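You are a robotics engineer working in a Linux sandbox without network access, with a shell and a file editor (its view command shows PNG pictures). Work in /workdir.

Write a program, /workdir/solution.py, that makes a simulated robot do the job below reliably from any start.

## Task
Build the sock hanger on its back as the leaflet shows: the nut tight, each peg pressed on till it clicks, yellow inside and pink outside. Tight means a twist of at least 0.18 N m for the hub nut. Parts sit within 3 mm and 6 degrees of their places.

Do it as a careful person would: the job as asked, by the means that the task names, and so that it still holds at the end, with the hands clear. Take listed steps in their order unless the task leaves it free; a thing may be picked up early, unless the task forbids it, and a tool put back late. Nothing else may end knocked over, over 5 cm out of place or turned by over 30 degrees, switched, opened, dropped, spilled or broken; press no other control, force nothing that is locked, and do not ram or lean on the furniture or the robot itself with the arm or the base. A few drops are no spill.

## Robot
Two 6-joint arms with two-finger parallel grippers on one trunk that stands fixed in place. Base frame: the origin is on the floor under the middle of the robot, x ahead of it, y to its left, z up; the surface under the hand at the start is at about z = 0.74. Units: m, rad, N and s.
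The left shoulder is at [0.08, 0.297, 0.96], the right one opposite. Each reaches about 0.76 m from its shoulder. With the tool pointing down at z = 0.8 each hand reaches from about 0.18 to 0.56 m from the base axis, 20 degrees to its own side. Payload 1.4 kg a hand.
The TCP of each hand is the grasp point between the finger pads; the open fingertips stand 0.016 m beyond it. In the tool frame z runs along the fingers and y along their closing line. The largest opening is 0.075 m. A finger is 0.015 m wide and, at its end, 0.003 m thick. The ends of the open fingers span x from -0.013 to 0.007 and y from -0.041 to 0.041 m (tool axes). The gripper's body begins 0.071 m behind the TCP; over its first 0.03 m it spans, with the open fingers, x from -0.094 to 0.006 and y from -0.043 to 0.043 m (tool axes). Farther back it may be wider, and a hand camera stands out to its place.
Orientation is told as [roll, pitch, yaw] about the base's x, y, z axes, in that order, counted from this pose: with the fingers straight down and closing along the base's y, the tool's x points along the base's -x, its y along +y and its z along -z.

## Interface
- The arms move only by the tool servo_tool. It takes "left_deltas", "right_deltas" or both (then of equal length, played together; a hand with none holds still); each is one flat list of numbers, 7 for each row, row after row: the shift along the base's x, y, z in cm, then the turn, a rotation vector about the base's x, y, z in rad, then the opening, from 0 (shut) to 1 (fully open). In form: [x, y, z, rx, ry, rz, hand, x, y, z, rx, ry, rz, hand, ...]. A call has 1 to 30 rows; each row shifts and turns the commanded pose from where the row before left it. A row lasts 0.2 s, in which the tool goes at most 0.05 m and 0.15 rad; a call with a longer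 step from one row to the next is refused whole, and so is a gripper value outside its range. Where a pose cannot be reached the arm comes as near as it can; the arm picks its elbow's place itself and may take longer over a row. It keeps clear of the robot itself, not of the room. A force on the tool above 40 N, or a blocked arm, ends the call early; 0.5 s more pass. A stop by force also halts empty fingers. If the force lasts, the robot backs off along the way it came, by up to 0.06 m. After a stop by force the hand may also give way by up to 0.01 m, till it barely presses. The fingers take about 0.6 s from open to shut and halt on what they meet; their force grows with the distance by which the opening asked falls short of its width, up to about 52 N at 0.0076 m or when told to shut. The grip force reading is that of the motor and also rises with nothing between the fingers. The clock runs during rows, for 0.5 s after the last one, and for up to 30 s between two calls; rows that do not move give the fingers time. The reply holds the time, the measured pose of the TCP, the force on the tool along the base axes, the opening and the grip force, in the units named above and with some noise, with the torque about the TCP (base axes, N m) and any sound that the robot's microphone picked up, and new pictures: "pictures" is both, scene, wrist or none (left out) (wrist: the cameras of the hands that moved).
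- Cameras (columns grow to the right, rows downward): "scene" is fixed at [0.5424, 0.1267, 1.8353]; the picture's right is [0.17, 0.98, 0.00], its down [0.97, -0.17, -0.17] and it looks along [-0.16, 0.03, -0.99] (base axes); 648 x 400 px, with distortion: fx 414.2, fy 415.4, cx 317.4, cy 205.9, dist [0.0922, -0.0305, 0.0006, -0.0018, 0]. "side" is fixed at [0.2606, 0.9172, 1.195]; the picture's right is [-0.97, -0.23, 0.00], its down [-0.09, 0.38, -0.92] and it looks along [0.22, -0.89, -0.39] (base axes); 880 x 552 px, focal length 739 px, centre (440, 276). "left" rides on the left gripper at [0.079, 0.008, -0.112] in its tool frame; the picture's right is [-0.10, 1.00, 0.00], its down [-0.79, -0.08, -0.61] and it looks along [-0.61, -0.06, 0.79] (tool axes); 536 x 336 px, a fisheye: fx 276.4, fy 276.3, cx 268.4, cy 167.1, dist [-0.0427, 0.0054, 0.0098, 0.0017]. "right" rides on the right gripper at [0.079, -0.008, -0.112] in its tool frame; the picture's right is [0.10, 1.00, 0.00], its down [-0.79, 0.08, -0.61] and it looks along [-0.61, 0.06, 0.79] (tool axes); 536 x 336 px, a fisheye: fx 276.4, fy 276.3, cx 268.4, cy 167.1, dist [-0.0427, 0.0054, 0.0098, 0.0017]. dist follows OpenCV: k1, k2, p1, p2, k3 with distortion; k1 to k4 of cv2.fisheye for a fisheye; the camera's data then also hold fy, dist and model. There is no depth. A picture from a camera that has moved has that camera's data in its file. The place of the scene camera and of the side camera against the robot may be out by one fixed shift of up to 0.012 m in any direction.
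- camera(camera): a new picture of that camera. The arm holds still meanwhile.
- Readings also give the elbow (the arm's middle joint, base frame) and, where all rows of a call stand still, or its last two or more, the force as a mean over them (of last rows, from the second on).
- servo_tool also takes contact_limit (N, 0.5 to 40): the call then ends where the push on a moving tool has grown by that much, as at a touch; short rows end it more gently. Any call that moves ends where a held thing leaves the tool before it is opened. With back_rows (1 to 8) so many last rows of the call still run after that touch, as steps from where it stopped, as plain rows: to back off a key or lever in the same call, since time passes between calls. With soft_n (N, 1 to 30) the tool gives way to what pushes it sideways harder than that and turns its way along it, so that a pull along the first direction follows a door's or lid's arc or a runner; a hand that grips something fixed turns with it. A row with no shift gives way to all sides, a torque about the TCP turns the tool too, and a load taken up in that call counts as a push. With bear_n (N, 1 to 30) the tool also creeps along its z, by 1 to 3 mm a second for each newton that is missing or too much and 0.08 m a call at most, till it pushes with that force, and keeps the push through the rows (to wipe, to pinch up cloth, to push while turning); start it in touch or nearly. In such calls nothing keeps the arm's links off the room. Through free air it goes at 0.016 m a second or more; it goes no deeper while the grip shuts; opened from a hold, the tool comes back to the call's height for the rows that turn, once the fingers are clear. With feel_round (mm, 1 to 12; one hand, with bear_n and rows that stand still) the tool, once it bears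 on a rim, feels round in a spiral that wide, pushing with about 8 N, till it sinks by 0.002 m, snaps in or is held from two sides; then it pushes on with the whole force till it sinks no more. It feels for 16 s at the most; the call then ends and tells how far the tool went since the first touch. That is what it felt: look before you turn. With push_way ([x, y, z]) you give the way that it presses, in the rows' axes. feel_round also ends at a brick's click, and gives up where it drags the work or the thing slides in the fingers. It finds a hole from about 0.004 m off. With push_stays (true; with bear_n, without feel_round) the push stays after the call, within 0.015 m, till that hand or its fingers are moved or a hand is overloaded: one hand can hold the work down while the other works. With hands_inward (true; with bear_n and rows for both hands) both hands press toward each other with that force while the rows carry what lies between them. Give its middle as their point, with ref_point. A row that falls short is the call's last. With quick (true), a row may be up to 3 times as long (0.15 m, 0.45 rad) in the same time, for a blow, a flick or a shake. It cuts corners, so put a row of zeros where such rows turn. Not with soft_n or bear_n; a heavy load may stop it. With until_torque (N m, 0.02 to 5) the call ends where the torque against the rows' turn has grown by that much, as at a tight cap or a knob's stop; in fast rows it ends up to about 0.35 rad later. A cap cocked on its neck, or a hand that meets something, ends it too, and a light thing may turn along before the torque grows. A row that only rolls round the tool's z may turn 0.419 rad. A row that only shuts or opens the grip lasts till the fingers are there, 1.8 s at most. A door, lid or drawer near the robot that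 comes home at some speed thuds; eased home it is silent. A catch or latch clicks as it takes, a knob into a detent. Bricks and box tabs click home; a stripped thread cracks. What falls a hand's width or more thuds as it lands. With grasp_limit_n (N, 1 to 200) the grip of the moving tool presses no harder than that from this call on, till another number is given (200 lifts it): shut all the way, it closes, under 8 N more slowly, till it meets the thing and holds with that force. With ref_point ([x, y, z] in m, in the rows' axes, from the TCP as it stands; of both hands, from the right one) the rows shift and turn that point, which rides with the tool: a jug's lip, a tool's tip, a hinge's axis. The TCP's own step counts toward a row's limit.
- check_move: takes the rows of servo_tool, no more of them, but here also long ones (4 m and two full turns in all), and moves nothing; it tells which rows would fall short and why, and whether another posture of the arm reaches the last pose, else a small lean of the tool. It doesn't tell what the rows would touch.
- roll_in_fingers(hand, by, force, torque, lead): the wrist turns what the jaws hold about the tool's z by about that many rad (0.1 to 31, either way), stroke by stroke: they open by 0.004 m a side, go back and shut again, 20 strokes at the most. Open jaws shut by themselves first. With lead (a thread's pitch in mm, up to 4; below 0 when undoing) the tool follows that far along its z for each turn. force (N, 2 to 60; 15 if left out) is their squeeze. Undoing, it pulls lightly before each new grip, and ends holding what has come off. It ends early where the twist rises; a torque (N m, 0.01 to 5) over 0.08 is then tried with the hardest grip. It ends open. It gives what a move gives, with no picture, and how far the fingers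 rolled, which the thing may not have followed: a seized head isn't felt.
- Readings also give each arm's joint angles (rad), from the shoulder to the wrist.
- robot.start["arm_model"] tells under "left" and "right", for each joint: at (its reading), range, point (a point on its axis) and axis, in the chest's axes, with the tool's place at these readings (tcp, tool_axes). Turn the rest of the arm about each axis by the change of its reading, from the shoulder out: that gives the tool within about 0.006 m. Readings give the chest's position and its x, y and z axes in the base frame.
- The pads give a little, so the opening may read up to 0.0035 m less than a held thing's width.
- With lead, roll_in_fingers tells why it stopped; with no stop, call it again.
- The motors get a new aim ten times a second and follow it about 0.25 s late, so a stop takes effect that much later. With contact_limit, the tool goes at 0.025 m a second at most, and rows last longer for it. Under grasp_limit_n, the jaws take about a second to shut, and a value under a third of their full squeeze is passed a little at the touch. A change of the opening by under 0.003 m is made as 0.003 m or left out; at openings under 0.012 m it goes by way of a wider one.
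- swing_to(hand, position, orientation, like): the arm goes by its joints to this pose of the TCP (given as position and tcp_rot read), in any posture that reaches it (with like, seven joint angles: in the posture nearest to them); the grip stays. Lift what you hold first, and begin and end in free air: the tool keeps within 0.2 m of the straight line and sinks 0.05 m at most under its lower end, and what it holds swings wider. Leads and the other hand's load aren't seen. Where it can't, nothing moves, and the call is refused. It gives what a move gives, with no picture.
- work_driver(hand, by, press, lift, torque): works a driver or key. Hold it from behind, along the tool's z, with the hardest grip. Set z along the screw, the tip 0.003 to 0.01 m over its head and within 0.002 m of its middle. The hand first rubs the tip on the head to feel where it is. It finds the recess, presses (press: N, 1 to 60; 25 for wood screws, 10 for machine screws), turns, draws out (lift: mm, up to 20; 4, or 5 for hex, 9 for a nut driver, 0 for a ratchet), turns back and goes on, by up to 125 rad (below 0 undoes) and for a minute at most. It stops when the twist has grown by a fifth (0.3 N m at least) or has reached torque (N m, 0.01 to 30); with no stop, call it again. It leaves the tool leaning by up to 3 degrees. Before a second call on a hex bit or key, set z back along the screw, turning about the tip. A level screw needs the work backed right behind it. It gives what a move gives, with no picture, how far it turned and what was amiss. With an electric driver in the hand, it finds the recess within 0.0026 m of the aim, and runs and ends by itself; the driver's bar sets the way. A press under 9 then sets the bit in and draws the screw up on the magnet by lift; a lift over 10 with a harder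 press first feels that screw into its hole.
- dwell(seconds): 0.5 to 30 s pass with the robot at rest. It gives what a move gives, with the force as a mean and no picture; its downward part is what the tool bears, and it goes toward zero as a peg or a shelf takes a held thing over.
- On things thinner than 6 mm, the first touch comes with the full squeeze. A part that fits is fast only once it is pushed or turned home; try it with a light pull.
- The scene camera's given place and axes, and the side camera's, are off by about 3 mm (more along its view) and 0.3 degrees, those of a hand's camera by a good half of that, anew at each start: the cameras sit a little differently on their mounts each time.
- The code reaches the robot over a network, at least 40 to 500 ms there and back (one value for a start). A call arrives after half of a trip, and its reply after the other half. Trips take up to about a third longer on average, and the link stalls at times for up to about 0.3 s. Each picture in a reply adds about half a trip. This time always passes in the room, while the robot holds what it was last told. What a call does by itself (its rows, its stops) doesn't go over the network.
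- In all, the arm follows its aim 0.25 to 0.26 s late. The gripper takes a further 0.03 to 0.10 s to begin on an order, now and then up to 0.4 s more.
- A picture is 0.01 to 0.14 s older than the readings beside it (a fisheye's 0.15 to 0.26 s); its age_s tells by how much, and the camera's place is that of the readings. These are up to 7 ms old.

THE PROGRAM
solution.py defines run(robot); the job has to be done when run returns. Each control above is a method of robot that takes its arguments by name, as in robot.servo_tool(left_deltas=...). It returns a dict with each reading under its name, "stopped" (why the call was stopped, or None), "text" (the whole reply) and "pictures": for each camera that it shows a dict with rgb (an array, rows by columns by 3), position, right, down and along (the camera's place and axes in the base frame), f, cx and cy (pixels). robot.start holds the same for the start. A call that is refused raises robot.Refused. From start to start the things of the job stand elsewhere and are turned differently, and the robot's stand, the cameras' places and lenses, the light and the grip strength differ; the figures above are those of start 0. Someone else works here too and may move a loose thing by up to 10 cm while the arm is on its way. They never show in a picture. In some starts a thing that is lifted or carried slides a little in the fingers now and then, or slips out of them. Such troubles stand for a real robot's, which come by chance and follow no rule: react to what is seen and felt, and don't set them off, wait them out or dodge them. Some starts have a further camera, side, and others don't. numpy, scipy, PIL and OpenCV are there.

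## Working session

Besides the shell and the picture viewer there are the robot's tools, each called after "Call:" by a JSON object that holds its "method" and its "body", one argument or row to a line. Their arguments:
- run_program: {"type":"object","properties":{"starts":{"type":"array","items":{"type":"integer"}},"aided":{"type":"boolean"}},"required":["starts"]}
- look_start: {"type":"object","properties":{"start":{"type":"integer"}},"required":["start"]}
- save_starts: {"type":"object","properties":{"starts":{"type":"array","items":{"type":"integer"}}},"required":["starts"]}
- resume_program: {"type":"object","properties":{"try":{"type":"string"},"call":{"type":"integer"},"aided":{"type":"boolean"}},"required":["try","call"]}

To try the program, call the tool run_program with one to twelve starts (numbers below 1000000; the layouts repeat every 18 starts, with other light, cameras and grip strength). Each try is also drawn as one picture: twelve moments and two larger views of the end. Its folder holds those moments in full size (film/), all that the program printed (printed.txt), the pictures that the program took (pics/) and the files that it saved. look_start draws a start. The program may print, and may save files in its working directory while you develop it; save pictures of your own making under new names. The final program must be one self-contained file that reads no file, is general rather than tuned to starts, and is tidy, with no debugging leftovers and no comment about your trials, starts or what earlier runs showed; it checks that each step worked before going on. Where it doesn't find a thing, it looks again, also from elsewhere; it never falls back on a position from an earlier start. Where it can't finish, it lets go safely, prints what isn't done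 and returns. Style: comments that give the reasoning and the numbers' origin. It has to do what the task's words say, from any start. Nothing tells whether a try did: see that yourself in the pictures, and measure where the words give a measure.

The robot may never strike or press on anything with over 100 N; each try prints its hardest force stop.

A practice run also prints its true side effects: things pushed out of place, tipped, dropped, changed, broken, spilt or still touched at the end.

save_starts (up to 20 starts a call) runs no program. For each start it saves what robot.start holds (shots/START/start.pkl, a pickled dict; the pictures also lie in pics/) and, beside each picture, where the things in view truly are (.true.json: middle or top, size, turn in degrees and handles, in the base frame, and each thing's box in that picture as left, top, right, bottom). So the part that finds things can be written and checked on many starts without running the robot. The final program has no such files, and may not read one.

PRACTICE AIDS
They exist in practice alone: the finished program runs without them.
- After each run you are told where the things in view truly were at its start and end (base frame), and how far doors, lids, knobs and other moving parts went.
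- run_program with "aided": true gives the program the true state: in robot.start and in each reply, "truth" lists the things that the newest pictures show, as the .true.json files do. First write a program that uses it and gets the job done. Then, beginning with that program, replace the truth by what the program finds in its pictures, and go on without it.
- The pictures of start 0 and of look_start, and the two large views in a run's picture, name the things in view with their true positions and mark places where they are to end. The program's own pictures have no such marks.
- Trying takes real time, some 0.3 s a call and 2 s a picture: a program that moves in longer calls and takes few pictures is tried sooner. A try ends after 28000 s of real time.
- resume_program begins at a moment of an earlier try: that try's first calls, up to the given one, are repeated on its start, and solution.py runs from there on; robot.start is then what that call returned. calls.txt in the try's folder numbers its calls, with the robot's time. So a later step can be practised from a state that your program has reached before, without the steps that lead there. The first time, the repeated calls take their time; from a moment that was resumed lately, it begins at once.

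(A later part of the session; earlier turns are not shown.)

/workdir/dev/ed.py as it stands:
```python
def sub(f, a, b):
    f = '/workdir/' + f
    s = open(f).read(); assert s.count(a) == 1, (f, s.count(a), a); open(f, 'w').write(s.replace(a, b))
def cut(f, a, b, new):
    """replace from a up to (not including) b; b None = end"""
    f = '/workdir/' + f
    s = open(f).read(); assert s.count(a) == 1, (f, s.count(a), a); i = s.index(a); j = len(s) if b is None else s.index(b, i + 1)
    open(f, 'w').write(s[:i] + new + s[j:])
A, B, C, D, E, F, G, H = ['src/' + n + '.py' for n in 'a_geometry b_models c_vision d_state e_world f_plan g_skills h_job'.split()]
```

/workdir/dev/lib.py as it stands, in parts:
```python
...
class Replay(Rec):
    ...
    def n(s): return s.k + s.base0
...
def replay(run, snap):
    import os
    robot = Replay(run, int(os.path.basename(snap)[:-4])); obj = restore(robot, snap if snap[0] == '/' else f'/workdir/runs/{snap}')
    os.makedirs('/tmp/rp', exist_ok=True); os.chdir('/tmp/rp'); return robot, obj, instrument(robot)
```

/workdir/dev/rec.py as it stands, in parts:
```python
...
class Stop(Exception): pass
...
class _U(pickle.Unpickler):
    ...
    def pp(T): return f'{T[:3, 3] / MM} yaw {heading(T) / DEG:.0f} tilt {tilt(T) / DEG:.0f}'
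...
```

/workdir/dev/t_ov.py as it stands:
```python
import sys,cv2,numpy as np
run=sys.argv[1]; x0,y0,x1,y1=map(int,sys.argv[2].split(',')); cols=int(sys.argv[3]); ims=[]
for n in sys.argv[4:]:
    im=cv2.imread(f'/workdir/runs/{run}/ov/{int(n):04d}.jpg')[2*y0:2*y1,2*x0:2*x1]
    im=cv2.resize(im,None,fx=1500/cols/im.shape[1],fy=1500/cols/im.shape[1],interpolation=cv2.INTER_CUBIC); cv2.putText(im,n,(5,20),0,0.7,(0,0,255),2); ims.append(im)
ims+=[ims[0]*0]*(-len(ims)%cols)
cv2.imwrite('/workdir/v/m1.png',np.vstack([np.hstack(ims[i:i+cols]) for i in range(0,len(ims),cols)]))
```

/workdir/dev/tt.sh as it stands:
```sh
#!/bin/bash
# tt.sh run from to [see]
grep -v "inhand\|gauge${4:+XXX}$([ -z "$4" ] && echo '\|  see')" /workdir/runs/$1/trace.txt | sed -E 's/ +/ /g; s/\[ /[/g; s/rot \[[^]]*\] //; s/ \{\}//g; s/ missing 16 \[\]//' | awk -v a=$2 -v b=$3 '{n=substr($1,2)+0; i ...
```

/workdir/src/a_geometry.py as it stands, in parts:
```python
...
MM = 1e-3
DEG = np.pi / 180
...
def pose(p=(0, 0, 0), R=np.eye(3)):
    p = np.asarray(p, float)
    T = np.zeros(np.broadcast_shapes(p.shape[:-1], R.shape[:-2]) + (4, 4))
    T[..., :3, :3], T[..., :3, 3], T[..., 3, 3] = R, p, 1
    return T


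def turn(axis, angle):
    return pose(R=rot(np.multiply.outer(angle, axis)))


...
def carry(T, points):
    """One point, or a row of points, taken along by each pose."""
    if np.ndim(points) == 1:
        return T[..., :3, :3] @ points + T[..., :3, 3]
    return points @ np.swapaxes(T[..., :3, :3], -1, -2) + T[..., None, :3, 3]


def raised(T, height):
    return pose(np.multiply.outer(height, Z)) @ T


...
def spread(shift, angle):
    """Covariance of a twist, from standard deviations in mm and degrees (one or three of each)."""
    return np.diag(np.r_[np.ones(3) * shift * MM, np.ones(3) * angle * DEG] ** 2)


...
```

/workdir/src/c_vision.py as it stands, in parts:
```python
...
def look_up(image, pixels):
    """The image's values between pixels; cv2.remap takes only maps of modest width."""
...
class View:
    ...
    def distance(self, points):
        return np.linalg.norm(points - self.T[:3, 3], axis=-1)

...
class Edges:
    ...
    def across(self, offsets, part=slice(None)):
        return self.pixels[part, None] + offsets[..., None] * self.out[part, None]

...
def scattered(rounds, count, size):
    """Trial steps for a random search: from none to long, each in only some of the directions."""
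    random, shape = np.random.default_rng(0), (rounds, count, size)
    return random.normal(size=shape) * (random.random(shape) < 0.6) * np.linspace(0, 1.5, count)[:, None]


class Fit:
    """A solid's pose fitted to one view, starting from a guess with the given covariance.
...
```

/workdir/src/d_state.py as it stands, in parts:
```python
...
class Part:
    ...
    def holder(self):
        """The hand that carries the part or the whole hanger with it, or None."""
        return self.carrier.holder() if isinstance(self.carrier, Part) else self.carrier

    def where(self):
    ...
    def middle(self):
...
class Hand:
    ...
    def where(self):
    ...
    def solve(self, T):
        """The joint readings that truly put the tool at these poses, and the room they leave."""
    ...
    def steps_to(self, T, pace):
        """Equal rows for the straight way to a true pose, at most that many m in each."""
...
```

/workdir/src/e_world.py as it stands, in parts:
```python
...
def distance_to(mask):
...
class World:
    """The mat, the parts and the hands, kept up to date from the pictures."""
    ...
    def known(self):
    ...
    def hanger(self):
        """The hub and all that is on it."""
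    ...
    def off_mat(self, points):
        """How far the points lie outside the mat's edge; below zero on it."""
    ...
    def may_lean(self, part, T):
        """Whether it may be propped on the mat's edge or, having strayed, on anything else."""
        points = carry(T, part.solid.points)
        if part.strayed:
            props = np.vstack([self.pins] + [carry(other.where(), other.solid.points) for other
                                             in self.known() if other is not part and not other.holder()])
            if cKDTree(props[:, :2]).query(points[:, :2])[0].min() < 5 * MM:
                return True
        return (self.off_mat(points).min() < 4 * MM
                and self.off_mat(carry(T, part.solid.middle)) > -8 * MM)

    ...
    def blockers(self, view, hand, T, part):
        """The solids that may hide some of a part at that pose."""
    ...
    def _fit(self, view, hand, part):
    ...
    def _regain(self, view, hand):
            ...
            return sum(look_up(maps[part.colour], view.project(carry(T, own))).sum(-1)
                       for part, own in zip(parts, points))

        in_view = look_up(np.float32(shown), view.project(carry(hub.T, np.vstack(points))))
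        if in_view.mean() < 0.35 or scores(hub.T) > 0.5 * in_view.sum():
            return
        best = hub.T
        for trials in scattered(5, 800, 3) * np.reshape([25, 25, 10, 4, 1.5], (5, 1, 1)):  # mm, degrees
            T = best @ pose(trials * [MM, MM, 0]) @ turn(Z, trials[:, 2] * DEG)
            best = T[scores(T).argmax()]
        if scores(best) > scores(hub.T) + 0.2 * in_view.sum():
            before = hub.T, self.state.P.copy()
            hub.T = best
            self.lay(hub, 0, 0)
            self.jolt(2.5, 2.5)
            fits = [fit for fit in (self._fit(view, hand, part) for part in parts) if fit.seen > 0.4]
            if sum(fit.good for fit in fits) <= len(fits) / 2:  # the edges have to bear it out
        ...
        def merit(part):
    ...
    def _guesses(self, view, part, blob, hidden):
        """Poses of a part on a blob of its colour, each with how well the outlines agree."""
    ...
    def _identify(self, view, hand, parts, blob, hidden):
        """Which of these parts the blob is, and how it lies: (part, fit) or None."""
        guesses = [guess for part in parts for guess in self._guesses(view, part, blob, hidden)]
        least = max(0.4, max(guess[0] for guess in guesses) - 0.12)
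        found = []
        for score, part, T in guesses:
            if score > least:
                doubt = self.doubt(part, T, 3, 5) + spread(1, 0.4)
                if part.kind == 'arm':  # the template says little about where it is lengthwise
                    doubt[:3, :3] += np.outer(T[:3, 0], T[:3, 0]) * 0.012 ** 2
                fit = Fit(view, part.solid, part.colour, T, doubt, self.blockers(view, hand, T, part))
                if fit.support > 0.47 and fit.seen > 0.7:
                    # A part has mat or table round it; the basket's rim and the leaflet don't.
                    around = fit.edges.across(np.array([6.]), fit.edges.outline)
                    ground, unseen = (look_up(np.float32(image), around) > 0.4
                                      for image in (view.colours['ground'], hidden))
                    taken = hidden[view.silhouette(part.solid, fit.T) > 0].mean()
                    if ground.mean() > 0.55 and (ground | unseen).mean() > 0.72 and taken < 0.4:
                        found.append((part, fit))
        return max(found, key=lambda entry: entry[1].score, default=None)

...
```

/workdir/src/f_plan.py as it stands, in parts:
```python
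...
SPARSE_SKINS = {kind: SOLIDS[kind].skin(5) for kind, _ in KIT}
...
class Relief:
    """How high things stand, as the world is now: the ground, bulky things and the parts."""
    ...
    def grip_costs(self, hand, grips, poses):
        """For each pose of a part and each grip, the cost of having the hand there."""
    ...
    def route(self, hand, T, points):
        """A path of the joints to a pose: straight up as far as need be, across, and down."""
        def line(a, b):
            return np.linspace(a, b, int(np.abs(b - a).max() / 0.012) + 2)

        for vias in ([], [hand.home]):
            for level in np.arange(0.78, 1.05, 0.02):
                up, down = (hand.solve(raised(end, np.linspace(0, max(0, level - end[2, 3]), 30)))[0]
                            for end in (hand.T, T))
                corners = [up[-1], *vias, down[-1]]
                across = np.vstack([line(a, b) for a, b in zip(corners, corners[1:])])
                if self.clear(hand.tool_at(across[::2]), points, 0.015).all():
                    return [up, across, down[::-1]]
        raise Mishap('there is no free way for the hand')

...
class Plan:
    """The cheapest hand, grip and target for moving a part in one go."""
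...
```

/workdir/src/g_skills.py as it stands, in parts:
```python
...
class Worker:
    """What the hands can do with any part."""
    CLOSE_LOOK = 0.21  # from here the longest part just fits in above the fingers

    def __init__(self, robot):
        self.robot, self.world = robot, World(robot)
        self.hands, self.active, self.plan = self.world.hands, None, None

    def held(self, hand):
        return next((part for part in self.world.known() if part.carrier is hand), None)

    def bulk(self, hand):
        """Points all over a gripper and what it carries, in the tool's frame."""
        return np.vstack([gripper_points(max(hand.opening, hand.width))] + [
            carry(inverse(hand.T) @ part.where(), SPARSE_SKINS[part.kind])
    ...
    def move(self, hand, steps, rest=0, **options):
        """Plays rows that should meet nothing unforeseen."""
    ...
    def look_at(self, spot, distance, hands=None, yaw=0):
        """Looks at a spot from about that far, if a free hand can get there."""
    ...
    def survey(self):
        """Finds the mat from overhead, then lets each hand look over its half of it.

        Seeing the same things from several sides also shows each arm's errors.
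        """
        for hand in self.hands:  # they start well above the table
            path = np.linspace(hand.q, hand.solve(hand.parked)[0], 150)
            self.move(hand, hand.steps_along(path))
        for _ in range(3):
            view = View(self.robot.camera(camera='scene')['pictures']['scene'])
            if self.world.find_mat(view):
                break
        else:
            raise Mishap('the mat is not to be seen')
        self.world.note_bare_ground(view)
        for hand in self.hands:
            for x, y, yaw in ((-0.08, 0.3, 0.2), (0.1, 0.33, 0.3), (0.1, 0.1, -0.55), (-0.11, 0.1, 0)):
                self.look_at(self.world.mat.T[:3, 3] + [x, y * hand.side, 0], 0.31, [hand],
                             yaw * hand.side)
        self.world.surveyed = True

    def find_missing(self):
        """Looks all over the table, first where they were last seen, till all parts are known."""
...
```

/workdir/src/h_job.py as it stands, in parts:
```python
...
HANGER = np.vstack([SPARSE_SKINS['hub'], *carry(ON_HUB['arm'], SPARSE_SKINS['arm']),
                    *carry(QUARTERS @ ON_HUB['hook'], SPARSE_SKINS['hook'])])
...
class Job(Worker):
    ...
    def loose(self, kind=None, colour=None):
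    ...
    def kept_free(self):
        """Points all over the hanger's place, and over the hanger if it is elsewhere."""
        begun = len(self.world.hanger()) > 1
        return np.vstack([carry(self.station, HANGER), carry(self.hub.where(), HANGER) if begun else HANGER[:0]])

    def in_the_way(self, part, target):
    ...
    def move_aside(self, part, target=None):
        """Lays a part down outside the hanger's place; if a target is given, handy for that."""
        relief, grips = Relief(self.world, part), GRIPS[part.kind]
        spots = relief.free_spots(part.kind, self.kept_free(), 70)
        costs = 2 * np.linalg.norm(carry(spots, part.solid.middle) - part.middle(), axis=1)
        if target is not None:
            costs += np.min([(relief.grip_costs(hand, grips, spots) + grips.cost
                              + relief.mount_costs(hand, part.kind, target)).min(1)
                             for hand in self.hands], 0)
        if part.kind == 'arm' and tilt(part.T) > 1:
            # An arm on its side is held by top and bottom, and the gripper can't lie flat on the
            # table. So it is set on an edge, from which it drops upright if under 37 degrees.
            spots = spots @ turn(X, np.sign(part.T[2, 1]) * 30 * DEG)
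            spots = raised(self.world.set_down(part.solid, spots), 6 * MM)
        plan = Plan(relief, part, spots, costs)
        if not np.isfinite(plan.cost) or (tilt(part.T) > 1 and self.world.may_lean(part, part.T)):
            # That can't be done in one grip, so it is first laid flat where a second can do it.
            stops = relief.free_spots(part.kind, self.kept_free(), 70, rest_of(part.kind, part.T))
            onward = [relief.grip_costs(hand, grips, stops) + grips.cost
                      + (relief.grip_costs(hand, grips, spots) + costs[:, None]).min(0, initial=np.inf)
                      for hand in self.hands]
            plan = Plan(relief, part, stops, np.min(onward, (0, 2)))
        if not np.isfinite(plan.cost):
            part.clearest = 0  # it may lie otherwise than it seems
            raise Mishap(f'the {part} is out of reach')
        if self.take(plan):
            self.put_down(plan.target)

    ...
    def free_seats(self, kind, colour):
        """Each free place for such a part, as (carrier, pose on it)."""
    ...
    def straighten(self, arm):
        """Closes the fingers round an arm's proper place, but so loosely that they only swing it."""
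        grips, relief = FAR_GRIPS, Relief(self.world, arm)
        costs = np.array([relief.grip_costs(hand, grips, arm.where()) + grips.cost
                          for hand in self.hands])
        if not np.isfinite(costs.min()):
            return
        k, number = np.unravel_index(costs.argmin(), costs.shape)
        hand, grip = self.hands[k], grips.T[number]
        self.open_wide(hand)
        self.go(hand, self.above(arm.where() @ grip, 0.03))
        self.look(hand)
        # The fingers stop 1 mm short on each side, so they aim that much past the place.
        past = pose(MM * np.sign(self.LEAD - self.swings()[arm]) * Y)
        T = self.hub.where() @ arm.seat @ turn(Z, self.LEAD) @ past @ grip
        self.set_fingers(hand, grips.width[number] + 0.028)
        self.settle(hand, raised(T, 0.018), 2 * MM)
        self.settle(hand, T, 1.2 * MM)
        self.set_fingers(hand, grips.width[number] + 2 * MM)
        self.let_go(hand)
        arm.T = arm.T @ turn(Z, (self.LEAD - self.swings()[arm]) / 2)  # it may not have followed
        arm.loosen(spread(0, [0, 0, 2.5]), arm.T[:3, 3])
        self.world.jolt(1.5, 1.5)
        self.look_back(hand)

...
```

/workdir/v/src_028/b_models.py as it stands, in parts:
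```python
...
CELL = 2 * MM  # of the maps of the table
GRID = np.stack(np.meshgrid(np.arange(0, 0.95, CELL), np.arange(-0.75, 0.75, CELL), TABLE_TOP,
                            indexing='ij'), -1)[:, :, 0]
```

```bash
cd /workdir/dev; W=200 bash tt.sh 030_start12 80 226 see | cut -c1-170 | head -70
```

```text
[80 t188] MISHAP the white arm slipped out
[82 t190] look_at [0.44 -0.03 0.77] 0.3
[85 t196] see left 1.2s thub:0.9/0.75 ypeg:1.0/0.92 warm:0.9/0.77 ppeg:1.0/0.94 warm:0.8/0.75 ppeg:1.0/0.83 ypeg:0.9/0.84 warm:0.5/0.80 missing 15 [('arm', 'white')]
[85 t196] look_at [0.29 -0.04 0.75] 0.27
[87 t199] see left 2.5s warm:0.8/0.79 thub:0.9/0.75 ypeg:0.8/0.87 ppeg:1.0/0.89 missing 15 [('arm', 'white')]
[87 t199] look_at [0.28 -0.03 0.75] 0.27
[89 t203] see left 5.5s warm:0.8/0.77 thub:0.9/0.82 ypeg:0.9/0.85 missing 15 [('arm', 'white')]
[89 t203] look_at [0.28 0.13 0.75] 0.27
[91 t209] see left 3.3s warm:0.3/0.77 warm:0.2/0.96 warm:0.4/0.81 thub:0.2/0.96 ypeg:1.0/0.83 ppeg:1.0/0.89 ppeg:0.1/0.95 missing 15 [('arm', 'white')]
[91 t209] look_at [0.4 -0.03 0.75] 0.27
[93 t215] see left 0.9s warm:0.8/0.84 thub:0.9/0.72 ypeg:1.0/0.89 warm:1.0/0.86 ppeg:1.0/0.94 warm:0.9/0.80 ppeg:1.0/0.88 thook:0.4/0.63 ypeg:0.9/0.87 missing 15 [('arm',
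[93 t215] look_at [0.4 -0.19 0.75] 0.27
[96 t226] see right 1.9s ypeg:1.0/0.88 ppeg:1.0/0.92 ppeg:1.0/0.79 thub:1.0/0.72 ypeg:0.7/0.93 warm:1.0/0.75 thook:0.9/0.72 missing 15 [('arm', 'white')]
[96 t226] look_at [0.28 -0.19 0.75] 0.27
[98 t230] see right 2.3s ypeg:1.0/0.81 warm:0.9/0.81 thub:0.2/0.79 ppeg:0.7/0.65 missing 15 [('arm', 'white')]
[98 t230] look_at [0.4 0.13 0.75] 0.27
[101 t242] see left 2.5s warm:0.9/0.97 warm:0.9/0.55 warm:1.0/0.77 thub:1.0/0.71 ypeg:1.0/0.90 ppeg:1.0/0.93 ppeg:1.0/0.83 wdisc:0.4/0.77 ypeg:1.0/0.88 missing 15 [('arm'
[101 t242] look_at [0.52 -0.03 0.75] 0.27
[103 t247] see left 1.4s ypeg:1.0/0.94 ppeg:1.0/0.92 thook:1.0/0.60 ypeg:1.0/0.94 wdisc:1.0/0.51 thub:0.5/0.69 warm:0.3/0.75 warm:0.1/0.77 ppeg:0.3/0.92 missing 15 [('arm
[103 t247] look_at [0.52 -0.19 0.75] 0.27
[106 t259] see right 1.4s ppeg:1.0/0.89 ypeg:1.0/0.95 thook:1.0/0.65 thub:0.7/0.59 warm:0.4/0.62 missing 15 [('arm', 'white')]
[106 t259] look_at [0.52 0.13 0.75] 0.27
[109 t270] see left 2.2s ppeg:1.0/0.88 wdisc:1.0/0.94 thub:0.8/0.76 warm:0.3/0.85 warm:0.3/0.48 ypeg:0.7/0.93 warm:0.2/0.71 missing 15 [('arm', 'white')]
[109 t270] look_at [0.4 -0.35 0.75] 0.27
[112 t280] see right 0.9s ppeg:1.0/0.75 ypeg:1.0/0.89 ypeg:1.0/0.86 ppeg:0.6/0.90 thook:0.2/0.79 missing 15 [('arm', 'white')]
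[112 t280] look_at [0.28 -0.35 0.75] 0.27
[114 t283] see right 3.1s ppeg:1.0/0.76 ypeg:0.8/0.76 missing 15 [('arm', 'white')]
[114 t283] look_at [0.28 0.29 0.75] 0.27
[117 t292] see left 5.5s warm:1.0/0.83 warm:1.0/0.60 ypeg:1.0/0.87 ppeg:0.7/0.62 warm:1.0/0.85 missing 15 [('arm', 'white')]
[117 t292] look_at [0.52 -0.35 0.75] 0.27
[120 t302] see right 1.2s ypeg:1.0/0.89 ppeg:1.0/0.90 thook:1.0/0.72 ypeg:0.5/0.85 thub:0.5/0.53 missing 15 [('arm', 'white')]
[120 t302] look_at [0.4 0.29 0.75] 0.27
[123 t310] see left 3.0s warm:1.0/0.93 ypeg:1.0/0.83 warm:1.0/0.91 ppeg:1.0/0.71 ppeg:1.0/0.77 ypeg:0.8/0.91 warm:1.0/0.83 wdisc:1.0/0.63 rnut:1.0/0.79 missing 15 [('arm'
[123 t310] look_at [0.64 -0.03 0.75] 0.27
[125 t317] see left 1.1s thook:1.0/0.69 ppeg:0.3/0.92 missing 15 [('arm', 'white')]
[125 t317] look_at [0.64 -0.19 0.75] 0.27
[128 t329] see right 1.3s thook:0.4/0.76 missing 15 [('arm', 'white')]
[128 t329] look_at [0.52 0.29 0.75] 0.27
[131 t339] see left 4.7s ppeg:1.0/0.86 ypeg:1.0/0.96 wdisc:1.0/0.68 rnut:1.0/0.83 warm:0.4/0.89 warm:0.3/0.89 thub:0.5/0.66 warm:0.1/0.69 missing 15 [('arm', 'white')]
[131 t339] look_at [0.64 0.13 0.75] 0.27
[133 t345] see left 3.5s wdisc:0.4/0.97 thook:0.2/0.81 missing 15 [('arm', 'white')]
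[133 t345] look_at [0.64 -0.35 0.75] 0.27
[136 t356] see right 1.2s thook:0.9/0.81 missing 15 [('arm', 'white')]
[136 t356] look_at [0.4 0.45 0.75] 0.27
[139 t364] see left 2.4s ppeg:1.0/0.93 ypeg:1.0/0.97 ypeg:1.0/0.84 warm:1.0/0.86 ppeg:0.6/0.93 warm:1.0/0.83 wdisc:0.5/0.64 rnut:1.0/0.91 missing 15 [('arm', 'white')]
[139 t364] look_at [0.64 0.29 0.75] 0.27
[141 t369] see left 2.4s wdisc:0.4/0.78 missing 15 [('arm', 'white')]
[141 t369] look_at [0.28 0.45 0.75] 0.27
[143 t376] see left 2.4s ppeg:1.0/0.77 warm:0.4/0.89 ypeg:0.6/0.72 warm:0.7/0.80 rnut:1.0/0.89 missing 15 [('arm', 'white')]
[143 t376] look_at [0.52 0.45 0.75] 0.27
[145 t381] see left 2.6s ypeg:1.0/0.95 ppeg:1.0/0.91 wdisc:1.0/0.66 ypeg:0.4/0.97 rnut:1.0/0.89 warm:0.6/0.88 warm:0.6/0.83 missing 15 [('arm', 'white')]
[145 t381] look_at [0.64 0.45 0.75] 0.27
[147 t386] see left 1.9s wdisc:1.0/0.82 missing 15 [('arm', 'white')]
[147 t386] look_at [0.29 -0.04 0.75] 0.27
[149 t393] see left 2.9s warm:0.8/0.72 thub:0.5/0.73 ypeg:1.0/0.88 ppeg:1.0/0.89 ppeg:1.0/0.90 ypeg:0.9/0.78 missing 15 [('arm', 'white')]
[149 t393] look_at [0.28 -0.03 0.75] 0.27
[151 t398] see left 2.1s warm:0.9/0.76 thub:0.4/0.63 ypeg:1.0/0.91 ppeg:0.9/0.88 ppeg:1.0/0.93 ypeg:0.8/0.89 missing 15 [('arm', 'white')]
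[151 t398] look_at [0.28 0.13 0.75] 0.27
[153 t403] see left 1.6s warm:1.0/0.87 warm:1.0/0.84 thub:0.9/0.77 warm:0.8/0.77 missing 15 [('arm', 'white')]
[153 t403] look_at [0.4 -0.03 0.75] 0.27
[155 t407] see left 2.3s thub:0.9/0.70 warm:1.0/0.83 ppeg:1.0/0.92 thook:1.0/0.57 warm:0.3/0.78 missing 15 [('arm', 'white')]
[155 t407] look_at [0.28 -0.19 0.75] 0.27
[158 t420] see right 2.0s ypeg:0.6/0.87 ppeg:1.0/0.80 ppeg:0.1/0.60 ypeg:0.9/0.79 thub:0.7/0.74 warm:0.3/0.61 missing 15 [('arm', 'white')]
[158 t420] look_at [0.4 -0.19 0.75] 0.27
[160 t424] see right 2.4s ypeg:1.0/0.89 ppeg:1.0/0.87 ppeg:1.0/0.79 ypeg:1.0/0.86 thook:0.5/0.68 thub:0.6/0.54 warm:0.8/0.78 missing 15 [('arm', 'white')]
[160 t424] look_at [0.4 0.13 0.75] 0.27
[162 t430] see right 0.7s warm:1.0/0.86 warm:0.9/0.74 thub:0.5/0.74 warm:0.5/0.90 missing 15 [('arm', 'white')]
[162 t430] look_at [0.52 -0.03 0.75] 0.27
[164 t434] see right 2.2s warm:1.0/0.71 warm:1.0/0.85 thub:0.5/0.80 thook:0.6/0.72 missing 15 [('arm', 'white')]
[164 t434] look_at [0.52 -0.19 0.75] 0.27
```

```bash
cd /workdir/dev; W=200 bash tt.sh 030_start12 200 226 see | cut -c1-150; python t_ov.py 030_start12 0,0,536,336 3 85 87 89 91 149 151 2>&1 | tail -3
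```

```text
[201 t536] see left 2.3s ypeg:0.8/0.89 wdisc:0.8/0.78 rnut:1.0/0.81 ppeg:0.2/0.95 missing 15 [('arm', 'white')]
[201 t536] look_at [0.64 0.45 0.75] 0.27
[203 t541] see left 2.5s missing 15 [('arm', 'white')]
[203 t541] look_at [0.29 -0.04 0.75] 0.27
[205 t549] see left 0.8s warm:0.9/0.79 thub:0.5/0.83 ypeg:0.7/0.89 warm:1.0/0.59
[205 t549] look_at [0.42 0.28 0.76] 0.21
[207 t554] see left 0.5s warm:0.8/0.89 ypeg:1.0/0.94 warm:0.9/0.86 ppeg:1.0/0.91 ppeg:0.5/0.73 ypeg:1.0/0.86 wdisc:1.0/0.57 warm:0.9/0.75 thub:0.7/0.7
[207 t554] look_at [0.42 0.28 0.76] 0.21
[209 t557] see left 0.7s warm:0.9/0.90 ypeg:0.6/0.96 ppeg:1.0/0.79 ppeg:0.3/0.94 ypeg:1.0/0.86 wdisc:0.6/0.63 warm:0.7/0.91
[209 t557] take white arm left cost 1.0 at [351.9 276.29 746.81] yaw -0 tilt 0 lean 9 w 13 to [420.1 -49.6 746.83] yaw -135 tilt 0
[211 t561] see left 1.4s warm:1.0/0.93 ypeg:0.8/0.83 warm:0.9/0.88 ppeg:1.0/0.75 ppeg:0.3/0.59 ypeg:0.8/0.91 warm:0.9/0.72 wdisc:1.0/0.60 rnut:0.8/0.8
[214 t566] see left 1.3s warm:1.0/0.87 ypeg:1.0/0.73 warm:0.6/0.91 ppeg:1.0/0.69 ppeg:0.2/0.74 ypeg:0.7/0.89 wdisc:0.1/0.34 rnut:0.2/0.57 thub:0.5/0.8
[219 t577] MISHAP the white arm slipped out
[221 t580] look_at [0.44 -0.03 0.77] 0.3
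[224 t586] see left 0.8s thub:0.9/0.73 ypeg:1.0/0.91 warm:0.9/0.75 ppeg:1.0/0.94 ppeg:1.0/0.86 ypeg:1.0/0.84 warm:0.5/0.78 warm:1.0/0.76
[224 t586] take white arm left cost 1.0 at [351.73 226.51 746.92] yaw -0 tilt 0 lean 9 w 13 to [420.11 -49.6 746.83] yaw -135 tilt 0
[226 t591] see left 1.3s warm:1.0/0.90 ypeg:1.0/0.83 warm:0.9/0.81 ppeg:1.0/0.68 ppeg:0.6/0.74 warm:0.9/0.74 ypeg:0.8/0.94 wdisc:0.7/0.45 thub:0.9/0.7
```

View /workdir/v/m1.png

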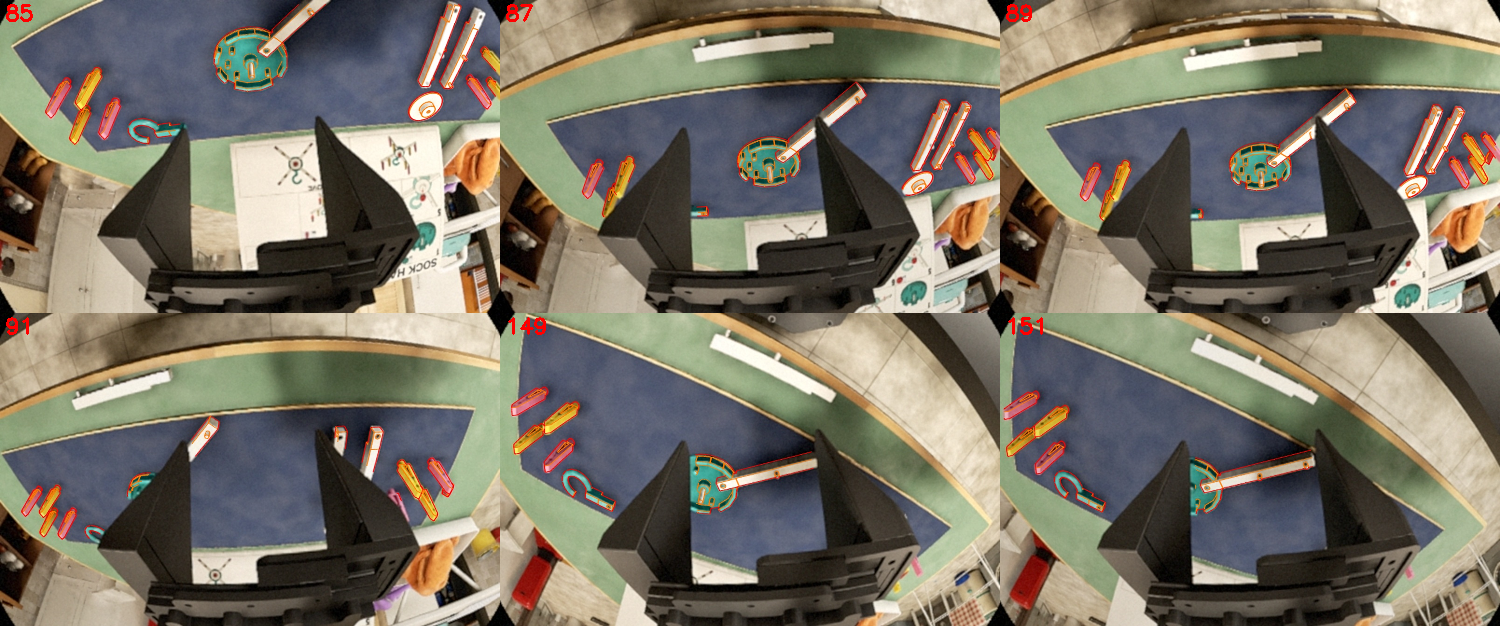

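```bash
cd /workdir/dev; head -12 ../runs/030_start12/printed.txt; cat > z.py <<'E'
from lib import *
robot, job, say = replay('030_start12', '030_start12/snap/85.pkl')
w = job.world
idf = World._identify
def id2(s, view, hand, parts, blob, hidden):
    r = idf(s, view, hand, parts, blob, hidden)
    if parts[0].T is None:
        g = [x for p in parts for x in s._guesses(view, p, blob, hidden)]; g.sort(key=lambda x: -x[0])
        print(robot.n(), 'blob', blob.sum(), np.argwhere(blob).mean(0)[::-1], r and r[1].support, [round(x[0], 2) for x in g[:3]])
        if g[0][0] > 0.4:
          for score, part, T in g[:3]:
            doubt = s.doubt(part, T, 3, 5) + spread(1, 0.4); doubt[:3, :3] += np.outer(T[:3, 0], T[:3, 0]) * 0.012 ** 2
            fit = Fit(view, part.solid, part.colour, T, doubt, s.blockers(view, hand, T, part))
            if not fit.seen: continue
            around = fit.edges.across(np.array([6.]), fit.edges.outline)
            ground, unseen = (look_up(np.float32(image), around) > 0.4 for image in (view.colours['ground'], hidden))
            print('    ', say.pp(fit.T), np.array([fit.support, fit.seen, ground.mean(), (ground | unseen).mean(), fit.score]))
    if robot.n() > 91: raise Stop()
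    return r
World._identify = id2
try: job.find_missing()
except Stop: pass
E
python z.py
```

```text
DROP 79 white arm [ 0.29 -0.02  0.8 ]
Trying again, since the white arm slipped out.
DROP 218 white arm [0.44 0.05 0.83]
Trying again, since the white arm slipped out.
DROP 234 white arm [0.43 0.13 0.83]
Trying again, since the white arm slipped out.
SHIFT 380 white arm 0.032
Trying again, since the white arm is not clearly seen in the fingers.
Trying again, since the white arm is not clearly seen in the fingers.
Trying again, since the fingers have come down on something.
DROP 867 yellow peg [0.46 0.08 0.86]
Trying again, since the yellow peg slipped out.
87 blob 6620 [71.5  36.54] None [0.48, 0.47, 0.46]
     [ 225.91 -217.2   739.88] yaw -90 tilt 0 [0.41 1.   0.   0.   7.16]
     [ 215.65 -227.95  746.35] yaw -90 tilt 90 [ 0.36  1.    0.    0.   27.7 ]
     [ 226.3  -340.91  740.74] yaw 90 tilt 0 [ 0.43  1.    0.    0.   16.06]
87 blob 2572 [277.04  48.34] None [0.82, 0.81, 0.79]
     [272.61  38.38 746.23] yaw -88 tilt 90 [ 0.75  1.    0.58  0.58 96.2 ]
     [261.59  37.54 737.23] yaw -86 tilt 0 [0.46 1.   0.6  0.6  5.81]
     [268.82 -90.54 737.8 ] yaw 93 tilt 0 [ 0.41  1.    0.6   0.6  -2.1 ]
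87 blob 1891 [459.99  14.68] None [0.57, 0.56, 0.56]
     [215.99 113.45 746.14] yaw 90 tilt 90 [ 0.41  0.82  0.    0.27 30.64]
     [215.56 243.11 746.23] yaw -90 tilt 90 [ 0.44  0.79  0.    0.25 33.54]
     [237.09 117.15 740.23] yaw 90 tilt 0 [  0.03   0.99   0.43   0.5  -10.97]
87 blob 894 [163.9 108.2] None [0.25, 0.24, 0.24]
87 blob 342 [450.3   88.28] None [0.2, 0.2, 0.2]
89 blob 7376 [72.82 39.21] None [0.47, 0.46, 0.46]
     [ 224.7  -216.37  740.04] yaw -90 tilt 0 [0.41 1.   0.   0.   4.47]
     [ 214.27 -223.18  746.49] yaw -90 tilt 90 [ 0.37  1.    0.    0.   32.66]
     [ 224.77 -339.44  741.44] yaw 90 tilt 1 [ 0.4   1.    0.    0.   22.52]
89 blob 4069 [407.98  17.94] None [0.44, 0.41, 0.4]
     [221.16  84.95 746.92] yaw 85 tilt 90 [ 0.15  1.    0.23  0.23 -7.41]
     [214.33 252.15 746.23] yaw -90 tilt 90 [ 0.39  1.    0.    0.2  33.93]
     [235.21 117.96 746.27] yaw 92 tilt 90 [0.23 1.   0.   0.21 5.72]
89 blob 2543 [265.88  57.47] None [0.82, 0.78, 0.78]
     [272.81  38.7  746.11] yaw -88 tilt 90 [ 0.72  1.    0.59  0.59 95.59]
     [261.44  36.51 738.65] yaw -87 tilt 0 [ 0.39  1.    0.59  0.59 21.98]
     [268.82 -91.15 738.69] yaw 93 tilt 0 [0.38 1.   0.62 0.62 3.97]
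89 blob 1045 [167.04 114.52] None [0.26, 0.26, 0.26]
89 blob 412 [279.85   6.94] None [0.26, 0.26, 0.25]
89 blob 395 [448.73  95.14] None [0.25, 0.24, 0.21]
89 blob 108 [252.9  120.94] None [0.17, 0.17, 0.16]
89 blob 78 [449.44 108.04] None [0.21, 0.2, 0.2]
91 blob 8348 [352.75  18.7 ] None [0.57, 0.52, 0.52]
     [225.58 274.99 746.37] yaw -93 tilt 90 [ 0.13  1.    0.    0.22 -2.66]
     [217.85 150.63 746.06] yaw 90 tilt 90 [ 0.35  1.    0.    0.26 32.01]
     [217.83  42.12 746.22] yaw 90 tilt 90 [ 0.32  1.    0.    0.19 25.75]
91 blob 6517 [66.8  40.27] None [0.64, 0.63, 0.58]
     [278.44 -89.88 746.31] yaw 93 tilt 90 [ 0.52  1.    0.53  0.53 63.62]
     [273.09  38.37 745.83] yaw -88 tilt 90 [ 0.76  1.    0.58  0.58 98.39]
     [261.63 -90.7  746.09] yaw 92 tilt 90 [ 0.55  1.    0.64  0.64 64.94]
91 blob 1933 [132.25  79.57] None [0.68, 0.67, 0.64]
     [273.04  38.44 745.96] yaw -88 tilt 90 [ 0.76  1.    0.58  0.58 98.4 ]
     [278.44 -89.86 746.31] yaw 93 tilt 90 [ 0.52  1.    0.53  0.53 63.59]
     [261.78  40.1  739.76] yaw -87 tilt 1 [ 0.59  1.    0.58  0.58 47.03]
91 blob 637 [136.29 122.39] None [0.28, 0.27, 0.23]
91 blob 297 [468.23 101.14] None [0.25, 0.24, 0.24]
91 blob 234 [264.16 105.49] None [0.16, 0.15, 0.15]
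91 blob 82 [514.48  56.45] None [0.19, 0.17, 0.16]
```

```bash
cd /workdir/dev; cat > z.py <<'E'
from ed import *
sub(E, """                    # A part has mat or table round it; the basket's rim and the leaflet don't.
""", """                    # A part has mat or table round it; the basket's rim and the leaflet don't.
                    # Only a very close fit may do with less, as beside the table's rim.
""")
sub(E, """                    if ground.mean() > 0.55 and (ground | unseen).mean() > 0.72 and taken < 0.4:
""", """                    ringed = (ground | unseen).mean() > 0.72 or fit.support > 0.68
                    if ground.mean() > 0.52 and ringed and taken < 0.4:
""")
sub(H, """        costs = 2 * np.linalg.norm(carry(spots, part.solid.middle) - part.middle(), axis=1)
        if target""", """        middles = carry(spots, part.solid.middle)
        costs = 2 * np.linalg.norm(middles - part.middle(), axis=1)
        costs += 8 * self.world.off_mat(middles).clip(0)  # what slips near the table's edge is lost
        if target""")
E
python z.py; ls ../runs/030_start9; cat t_arms.py; cat build.py
```

```text
calls.txt
film
film.png
log.pkl
ov
pics
printed.txt
snap
solution.py
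trace.txt
import pickle, sys, numpy as np
for run in sys.argv[1:]:
    log = pickle.load(open(f'/workdir/runs/{run}/log.pkl','rb')); last=None
    for i,(n,kw,r) in enumerate(log):
        if not r['pictures']: continue
        ts = r.get('truth', []); ts = ts['things'] if isinstance(ts, dict) else ts
        hub=[t for t in ts if t['name']=='hanger hub']
        if not hub: continue
        h=hub[0]; out={}
        for t in ts:
            if t['name'] in('hanger arm','hanger hook'):
                d=np.array(t['centre'])-h['centre']
                if np.hypot(*d[:2])<0.1:
                    a=(t['yaw']-h['yaw']-90)%360; s=round(a/45)*45; out[s%360]=round(a-s)
        line=(h['centre'],h['yaw'],sorted(out.items()))
        if line!=last: print(run[:3],i,*line)
        last=line
print(hub, [t for t in ts if t['name']=='hanger arm'][0])
"""build.py [extra files...]: joins src/*.py (and dev extras) into solution.py"""
import sys, glob
files = sorted(glob.glob('/workdir/src/[a-z]_*.py')) + sys.argv[1:]
open('/workdir/solution.py', 'w').write(''.join(open(f).read() for f in files))
```

```bash
cd /workdir; awk 'length > 100 {print FILENAME":"FNR": "$0}' src/*.py; python -m pyflakes --version; python -m flake8 --version; python -m pylint --version
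```

```text
src/a_geometry.py:113:     # A straighter elbow can hardly move the tool in or out, and its friction reads as a great force.
src/a_geometry.py:153:         bend = np.arccos(np.clip(cosine, -1, straightest + 0.04))  # a little is left for corrections
src/c_vision.py:166:     return random.normal(size=shape) * (random.random(shape) < 0.6) * np.linspace(0, 1.5, count)[:, None]
src/c_vision.py:234:         """How much darker the hole is than the face round it; a hole that isn't there counts against."""
src/c_vision.py:256:             best = best + trials[np.argmax(contrast.mean(0) - 0.005 * ((best + trials) ** 2).sum(1))]
src/e_world.py:127:                                              in self.known() if other is not part and not other.holder()])
src/e_world.py:255:         near_ground = distance_to(view.colours['ground'] > 0.5) < 0.02 * view.f[0] / view.distance(hub.middle())
src/e_world.py:268:         for trials in scattered(5, 800, 3) * np.reshape([25, 25, 10, 4, 1.5], (5, 1, 1)):  # mm, degrees
src/e_world.py:276:             fits = [fit for fit in (self._fit(view, hand, part) for part in parts) if fit.seen > 0.4]
src/e_world.py:406:                 fit = Fit(view, part.solid, part.colour, T, doubt, self.blockers(view, hand, T, part))
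src/f_plan.py:152:                 up, down = (hand.solve(raised(end, np.linspace(0, max(0, level - end[2, 3]), 30)))[0]
src/f_plan.py:169:         free = distance_to(taken | ~(self.world.bare | (np.abs(self.world.off_mat(GRID)) < 0.012))) * CELL
src/g_skills.py:46:             self.move(hand, hand.steps_to(T, pace) * (1 if np.linalg.norm(miss) > 2.5 * MM else 0.6))
src/g_skills.py:123:             for x, y, yaw in ((-0.08, 0.3, 0.2), (0.1, 0.33, 0.3), (0.1, 0.1, -0.55), (-0.11, 0.1, 0)):
src/g_skills.py:150:                 self.look_at(part.middle(), self.CLOSE_LOOK, yaw=(0, 0.7, -0.7)[part.inspections % 3])
src/g_skills.py:203:         rise = hand.T[:3, 1] * hand.T[2, 1]  # where one finger is below the other, it is to stay put
src/h_job.py:246:         return np.vstack([carry(self.station, HANGER), carry(self.hub.where(), HANGER) if begun else HANGER[:0]])
src/h_job.py:251:         return [other for other in self.loose() if other not in (part, self.hub) and other.kind != 'peg'
src/h_job.py:252:                 and outline.query(carry(other.where(), SPARSE_SKINS[other.kind])[:, :2])[0].min() < 0.016]
src/h_job.py:275:                       + (relief.grip_costs(hand, grips, spots) + costs[:, None]).min(0, initial=np.inf)
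src/h_job.py:326:         """Pairs the loose parts with the free seats at the least cost: (cost, part, carrier, seat)."""
src/h_job.py:327:         parts, seats, relief = self.loose(kind, colour), self.free_seats(kind, colour), Relief(self.world)
src/h_job.py:342:         plan = Plan(Relief(self.world, nut), nut, stations @ nut.T, np.where(gains > 2, -gains, np.inf))
src/h_job.py:389:         """Closes the fingers round an arm's proper place, but so loosely that they only swing it."""
python3.13: No module named pyflakes
python3.13: No module named flake8
python3.13: No module named pylint
```

```bash
cd /workdir/dev; cat > z.py <<'E'
from ed import *
sub(A, "    # A straighter elbow can hardly move the tool in or out, and its friction reads as a great force.", "    # A straighter elbow can hardly move the tool in or out, and its friction reads as great force.")
sub(A, "straightest + 0.04))  # a little is left for corrections", "straightest + 0.04))  # with a little for corrections")
sub(C, """    return random.normal(size=shape) * (random.random(shape) < 0.6) * np.linspace(0, 1.5, count)[:, None]
""", """    lengths = np.linspace(0, 1.5, count)[:, None]
    return random.normal(size=shape) * (random.random(shape) < 0.6) * lengths
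""")
sub(C, "How much darker the hole is than the face round it; a hole that isn't there counts against.", "How much darker the hole is than the face round it: from -0.5 (no hole) to 0.5.")
sub(C, """            best = best + trials[np.argmax(contrast.mean(0) - 0.005 * ((best + trials) ** 2).sum(1))]
""", """            merit = contrast.mean(0) - 0.005 * ((best + trials) ** 2).sum(1)
            best = best + trials[merit.argmax()]
""")
sub(E, """            props = np.vstack([self.pins] + [carry(other.where(), other.solid.points) for other
                                             in self.known() if other is not part and not other.holder()])
""", """            props = np.vstack([self.pins] + [
                carry(other.where(), other.solid.points)
                for other in self.known() if other is not part and not other.holder()])
""")
sub(E, """        near_ground = distance_to(view.colours['ground'] > 0.5) < 0.02 * view.f[0] / view.distance(hub.middle())
""", """        scale = view.distance(hub.middle()) / view.f[0]
        near_ground = distance_to(view.colours['ground'] > 0.5) * scale < 0.02
""")
sub(E, """        for trials in scattered(5, 800, 3) * np.reshape([25, 25, 10, 4, 1.5], (5, 1, 1)):  # mm, degrees
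""", """        for size, trials in zip((25, 25, 10, 4, 1.5), scattered(5, 800, 3)):  # in mm and degrees
""")
sub(E, "            T = best @ pose(trials * [MM, MM, 0]) @ turn(Z, trials[:, 2] * DEG)", "            T = best @ pose(size * trials * [MM, MM, 0]) @ turn(Z, size * trials[:, 2] * DEG)")
sub(E, """            fits = [fit for fit in (self._fit(view, hand, part) for part in parts) if fit.seen > 0.4]
            if sum(fit.good for fit in fits) <= len(fits) / 2:  # the edges have to bear it out
""", """            fits = [self._fit(view, hand, part) for part in parts]
            votes = [fit.good for fit in fits if fit.seen > 0.4]
            if sum(votes) <= len(votes) / 2:  # the edges have to bear it out
""")
sub(E, """                fit = Fit(view, part.solid, part.colour, T, doubt, self.blockers(view, hand, T, part))
""", """                blockers = self.blockers(view, hand, T, part)
                fit = Fit(view, part.solid, part.colour, T, doubt, blockers)
""")
sub(F, """        for vias in ([], [hand.home]):
            for level in np.arange(0.78, 1.05, 0.02):
                up, down = (hand.solve(raised(end, np.linspace(0, max(0, level - end[2, 3]), 30)))[0]
                            for end in (hand.T, T))
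""", """        def climb(start, level):
            return hand.solve(raised(start, np.linspace(0, max(0, level - start[2, 3]), 30)))[0]

        for vias in ([], [hand.home]):
            for level in np.arange(0.78, 1.05, 0.02):
                up, down = climb(hand.T, level), climb(T, level)
""")
sub(F, """        free = distance_to(taken | ~(self.world.bare | (np.abs(self.world.off_mat(GRID)) < 0.012))) * CELL
""", """        board = np.abs(self.world.off_mat(GRID)) < 0.012  # the mat's wooden edge is ground too
        free = distance_to(taken | ~(self.world.bare | board)) * CELL
""")
sub(G, """            self.move(hand, hand.steps_to(T, pace) * (1 if np.linalg.norm(miss) > 2.5 * MM else 0.6))
""", """            share = 1 if np.linalg.norm(miss) > 2.5 * MM else 0.6
            self.move(hand, share * hand.steps_to(T, pace))
""")
sub(G, """        for hand in self.hands:
            for x, y, yaw in ((-0.08, 0.3, 0.2), (0.1, 0.33, 0.3), (0.1, 0.1, -0.55), (-0.11, 0.1, 0)):
""", """        for hand in self.hands:
            for x, y, yaw in self.SURVEY:
""")
sub(G, """above the fingers

    def __init__""", """above the fingers
    # The left hand's first looks, which overlap to cover its half: from the mat's middle, and yaw.
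    SURVEY = [(-0.08, 0.3, 0.2), (0.1, 0.33, 0.3), (0.1, 0.1, -0.55), (-0.11, 0.1, 0)]

    def __init__""")
sub(G, """                self.look_at(part.middle(), self.CLOSE_LOOK, yaw=(0, 0.7, -0.7)[part.inspections % 3])
""", """                yaw = (0, 0.7, -0.7)[part.inspections % 3]
                self.look_at(part.middle(), self.CLOSE_LOOK, yaw=yaw)
""")
sub(G, "# where one finger is below the other, it is to stay put", "# a finger that is below the other is to stay put")
sub(H, """        begun = len(self.world.hanger()) > 1
        return np.vstack([carry(self.station, HANGER), carry(self.hub.where(), HANGER) if begun else HANGER[:0]])
""", """        places = [self.station] + [self.hub.where()] * (len(self.world.hanger()) > 1)
        return np.vstack(carry(np.array(places), HANGER))
""")
sub(H, """        return [other for other in self.loose() if other not in (part, self.hub) and other.kind != 'peg'
                and outline.query(carry(other.where(), SPARSE_SKINS[other.kind])[:, :2])[0].min() < 0.016]
""", """        gaps = {other: outline.query(carry(other.where(), SPARSE_SKINS[other.kind])[:, :2])[0].min()
                for other in self.loose() if other is not part and other.kind not in ('hub', 'peg')}
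        return [other for other, gap in gaps.items() if gap < 0.016]
""")
sub(H, """            onward = [relief.grip_costs(hand, grips, stops) + grips.cost
                      + (relief.grip_costs(hand, grips, spots) + costs[:, None]).min(0, initial=np.inf)
                      for hand in self.hands]
""", """            onward = [(relief.grip_costs(hand, grips, spots).T + costs).min(1, initial=np.inf)
                      + relief.grip_costs(hand, grips, stops) + grips.cost for hand in self.hands]
""")
sub(H, """Pairs the loose parts with the free seats at the least cost: (cost, part, carrier, seat).\"\"\"
        parts, seats, relief = self.loose(kind, colour), self.free_seats(kind, colour), Relief(self.world)
""", """Pairs loose parts with free seats at the least cost: (cost, part, carrier, seat).\"\"\"
        parts, seats = self.loose(kind, colour), self.free_seats(kind, colour)
        relief = Relief(self.world)
""")
sub(H, """        plan = Plan(Relief(self.world, nut), nut, stations @ nut.T, np.where(gains > 2, -gains, np.inf))
""", """        plan = Plan(Relief(self.world, nut), nut, stations @ nut.T,
                    np.where(gains > 2, -gains, np.inf))
""")
sub(H, "Closes the fingers round an arm's proper place, but so loosely that they only swing it.", "Closes the fingers round an arm's proper place, so loosely that they only swing it.")
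E
python z.py; awk 'length > 100 {print FILENAME":"FNR": "$0}' ../src/*.py; (python fake.py 4 12 7 > /tmp/a.txt 2>&1 &  python fake.py 13 1 16 > /tmp/b.txt 2>&1; wait); cat /tmp/a.txt /tmp/b.txt | cut -c1-200 | tail -20; python build.py rec.py main3.py
```

```text
  take red nut left cost -20.9 at [497. 100. 777.] yaw -130 tilt 0 lean 0 w 26 to [497. 100. 777.] yaw 50 tilt 0
   (short right -0.07 [0.42 0.02 0.89] [ 0.73  1.01  0.66  1.33  1.55 -0.13] ['<lambda>', 'engage', 'engage', 'approach', 'go', 'move'] )
4 mat x 0.51 [] sim 1145 calls 556 cpu 46 {'look': 142, 'take': 25, 'mount': 15, 'aside arm+': 3, 'aside hook+': 1, 'aside disc+': 1, 'aside nut+': 1, 'stroke': 16, 'angle': 3.5, 'straightened': 4}
  take red nut right cost -9.8 at [445. -30. 777.] yaw 130 tilt 0 lean 17 w 26 to [445. -29. 777.] yaw -140 tilt 0
12 mat x 0.46 [] sim 1037 calls 502 cpu 36 {'look': 127, 'take': 20, 'aside arm+': 1, 'mount': 15, 'aside hook': 1, 'aside nut+': 1, 'stroke': 16, 'angle': 3.5, 'straightened': 4}
   (short left -0.08 [ 0.42 -0.1   0.86] [0.84 1.08 0.65 1.11 1.59 0.06] ['<lambda>', 'engage', 'engage', 'approach', 'go', 'move'] )
  take red nut right cost -3.7 at [ 457. -138.  777.] yaw -70 tilt 0 lean 9 w 26 to [ 457. -138.  777.] yaw 20 tilt 0
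   (short left -0.08 [ 0.42 -0.1   0.86] [0.84 1.08 0.65 1.11 1.59 0.06] ['<lambda>', 'engage', 'engage', 'approach', 'go', 'move'] )
   (short left -0.08 [ 0.38 -0.06  0.89] [0.84 1.01 0.65 1.33 1.58 0.06] ['<lambda>', 'engage', 'engage', 'approach', 'go', 'move'] )
  take red nut right cost -9.8 at [ 457. -138.  777.] yaw 20 tilt 0 lean 9 w 26 to [ 457. -138.  777.] yaw 110 tilt 0
   (short left -0.08 [ 0.38 -0.06  0.89] [0.84 1.01 0.65 1.33 1.58 0.06] ['<lambda>', 'engage', 'engage', 'approach', 'go', 'move'] )
7 mat x 0.47 [] sim 1039 calls 509 cpu 26 {'look': 130, 'take': 21, 'mount': 15, 'aside arm+': 1, 'aside disc+': 1, 'aside nut+': 1, 'stroke': 16, 'angle': 3.5, 'straightened': 4}
   (short left -0.08 [ 0.33 -0.08  0.82] [0.94 1.17 0.65 1.32 1.57 0.15] ['<lambda>', 'engage', 'engage', 'approach', 'go', 'move'] )
13 mat x 0.35 [] sim 973 calls 477 cpu 33 {'look': 121, 'aside arm': 1, 'take': 18, 'mount': 15, 'aside nut+': 1, 'stroke': 16, 'angle': 3.5, 'straightened': 4}
   (short left -0.083 [ 0.41 -0.04  0.86] [0.75 1.09 0.65 1.31 1.52 0.03] ['<lambda>', 'engage', 'engage', 'approach', 'go', 'move'] )
  take red nut right cost -9.7 at [444. -87. 777.] yaw -130 tilt 0 lean 9 w 26 to [444. -87. 777.] yaw -40 tilt 0
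   (short left -0.07 [ 0.41 -0.04  0.86] [0.75 1.08 0.66 1.3  1.52 0.03] ['<lambda>', 'engage', 'engage', 'approach', 'go', 'move'] )
  take red nut right cost -9.7 at [444. -87. 777.] yaw -40 tilt 0 lean 9 w 26 to [444. -87. 777.] yaw 50 tilt 0
1 mat x 0.46 [] sim 991 calls 484 cpu 34 {'look': 124, 'take': 19, 'mount': 15, 'aside nut+': 1, 'stroke': 16, 'angle': 3.5, 'straightened': 4}
16 mat x 0.36 [] sim 953 calls 465 cpu 28 {'look': 118, 'take': 17, 'mount': 15, 'aside hook': 1, 'stroke': 16, 'angle': 3.5, 'straightened': 4}
```

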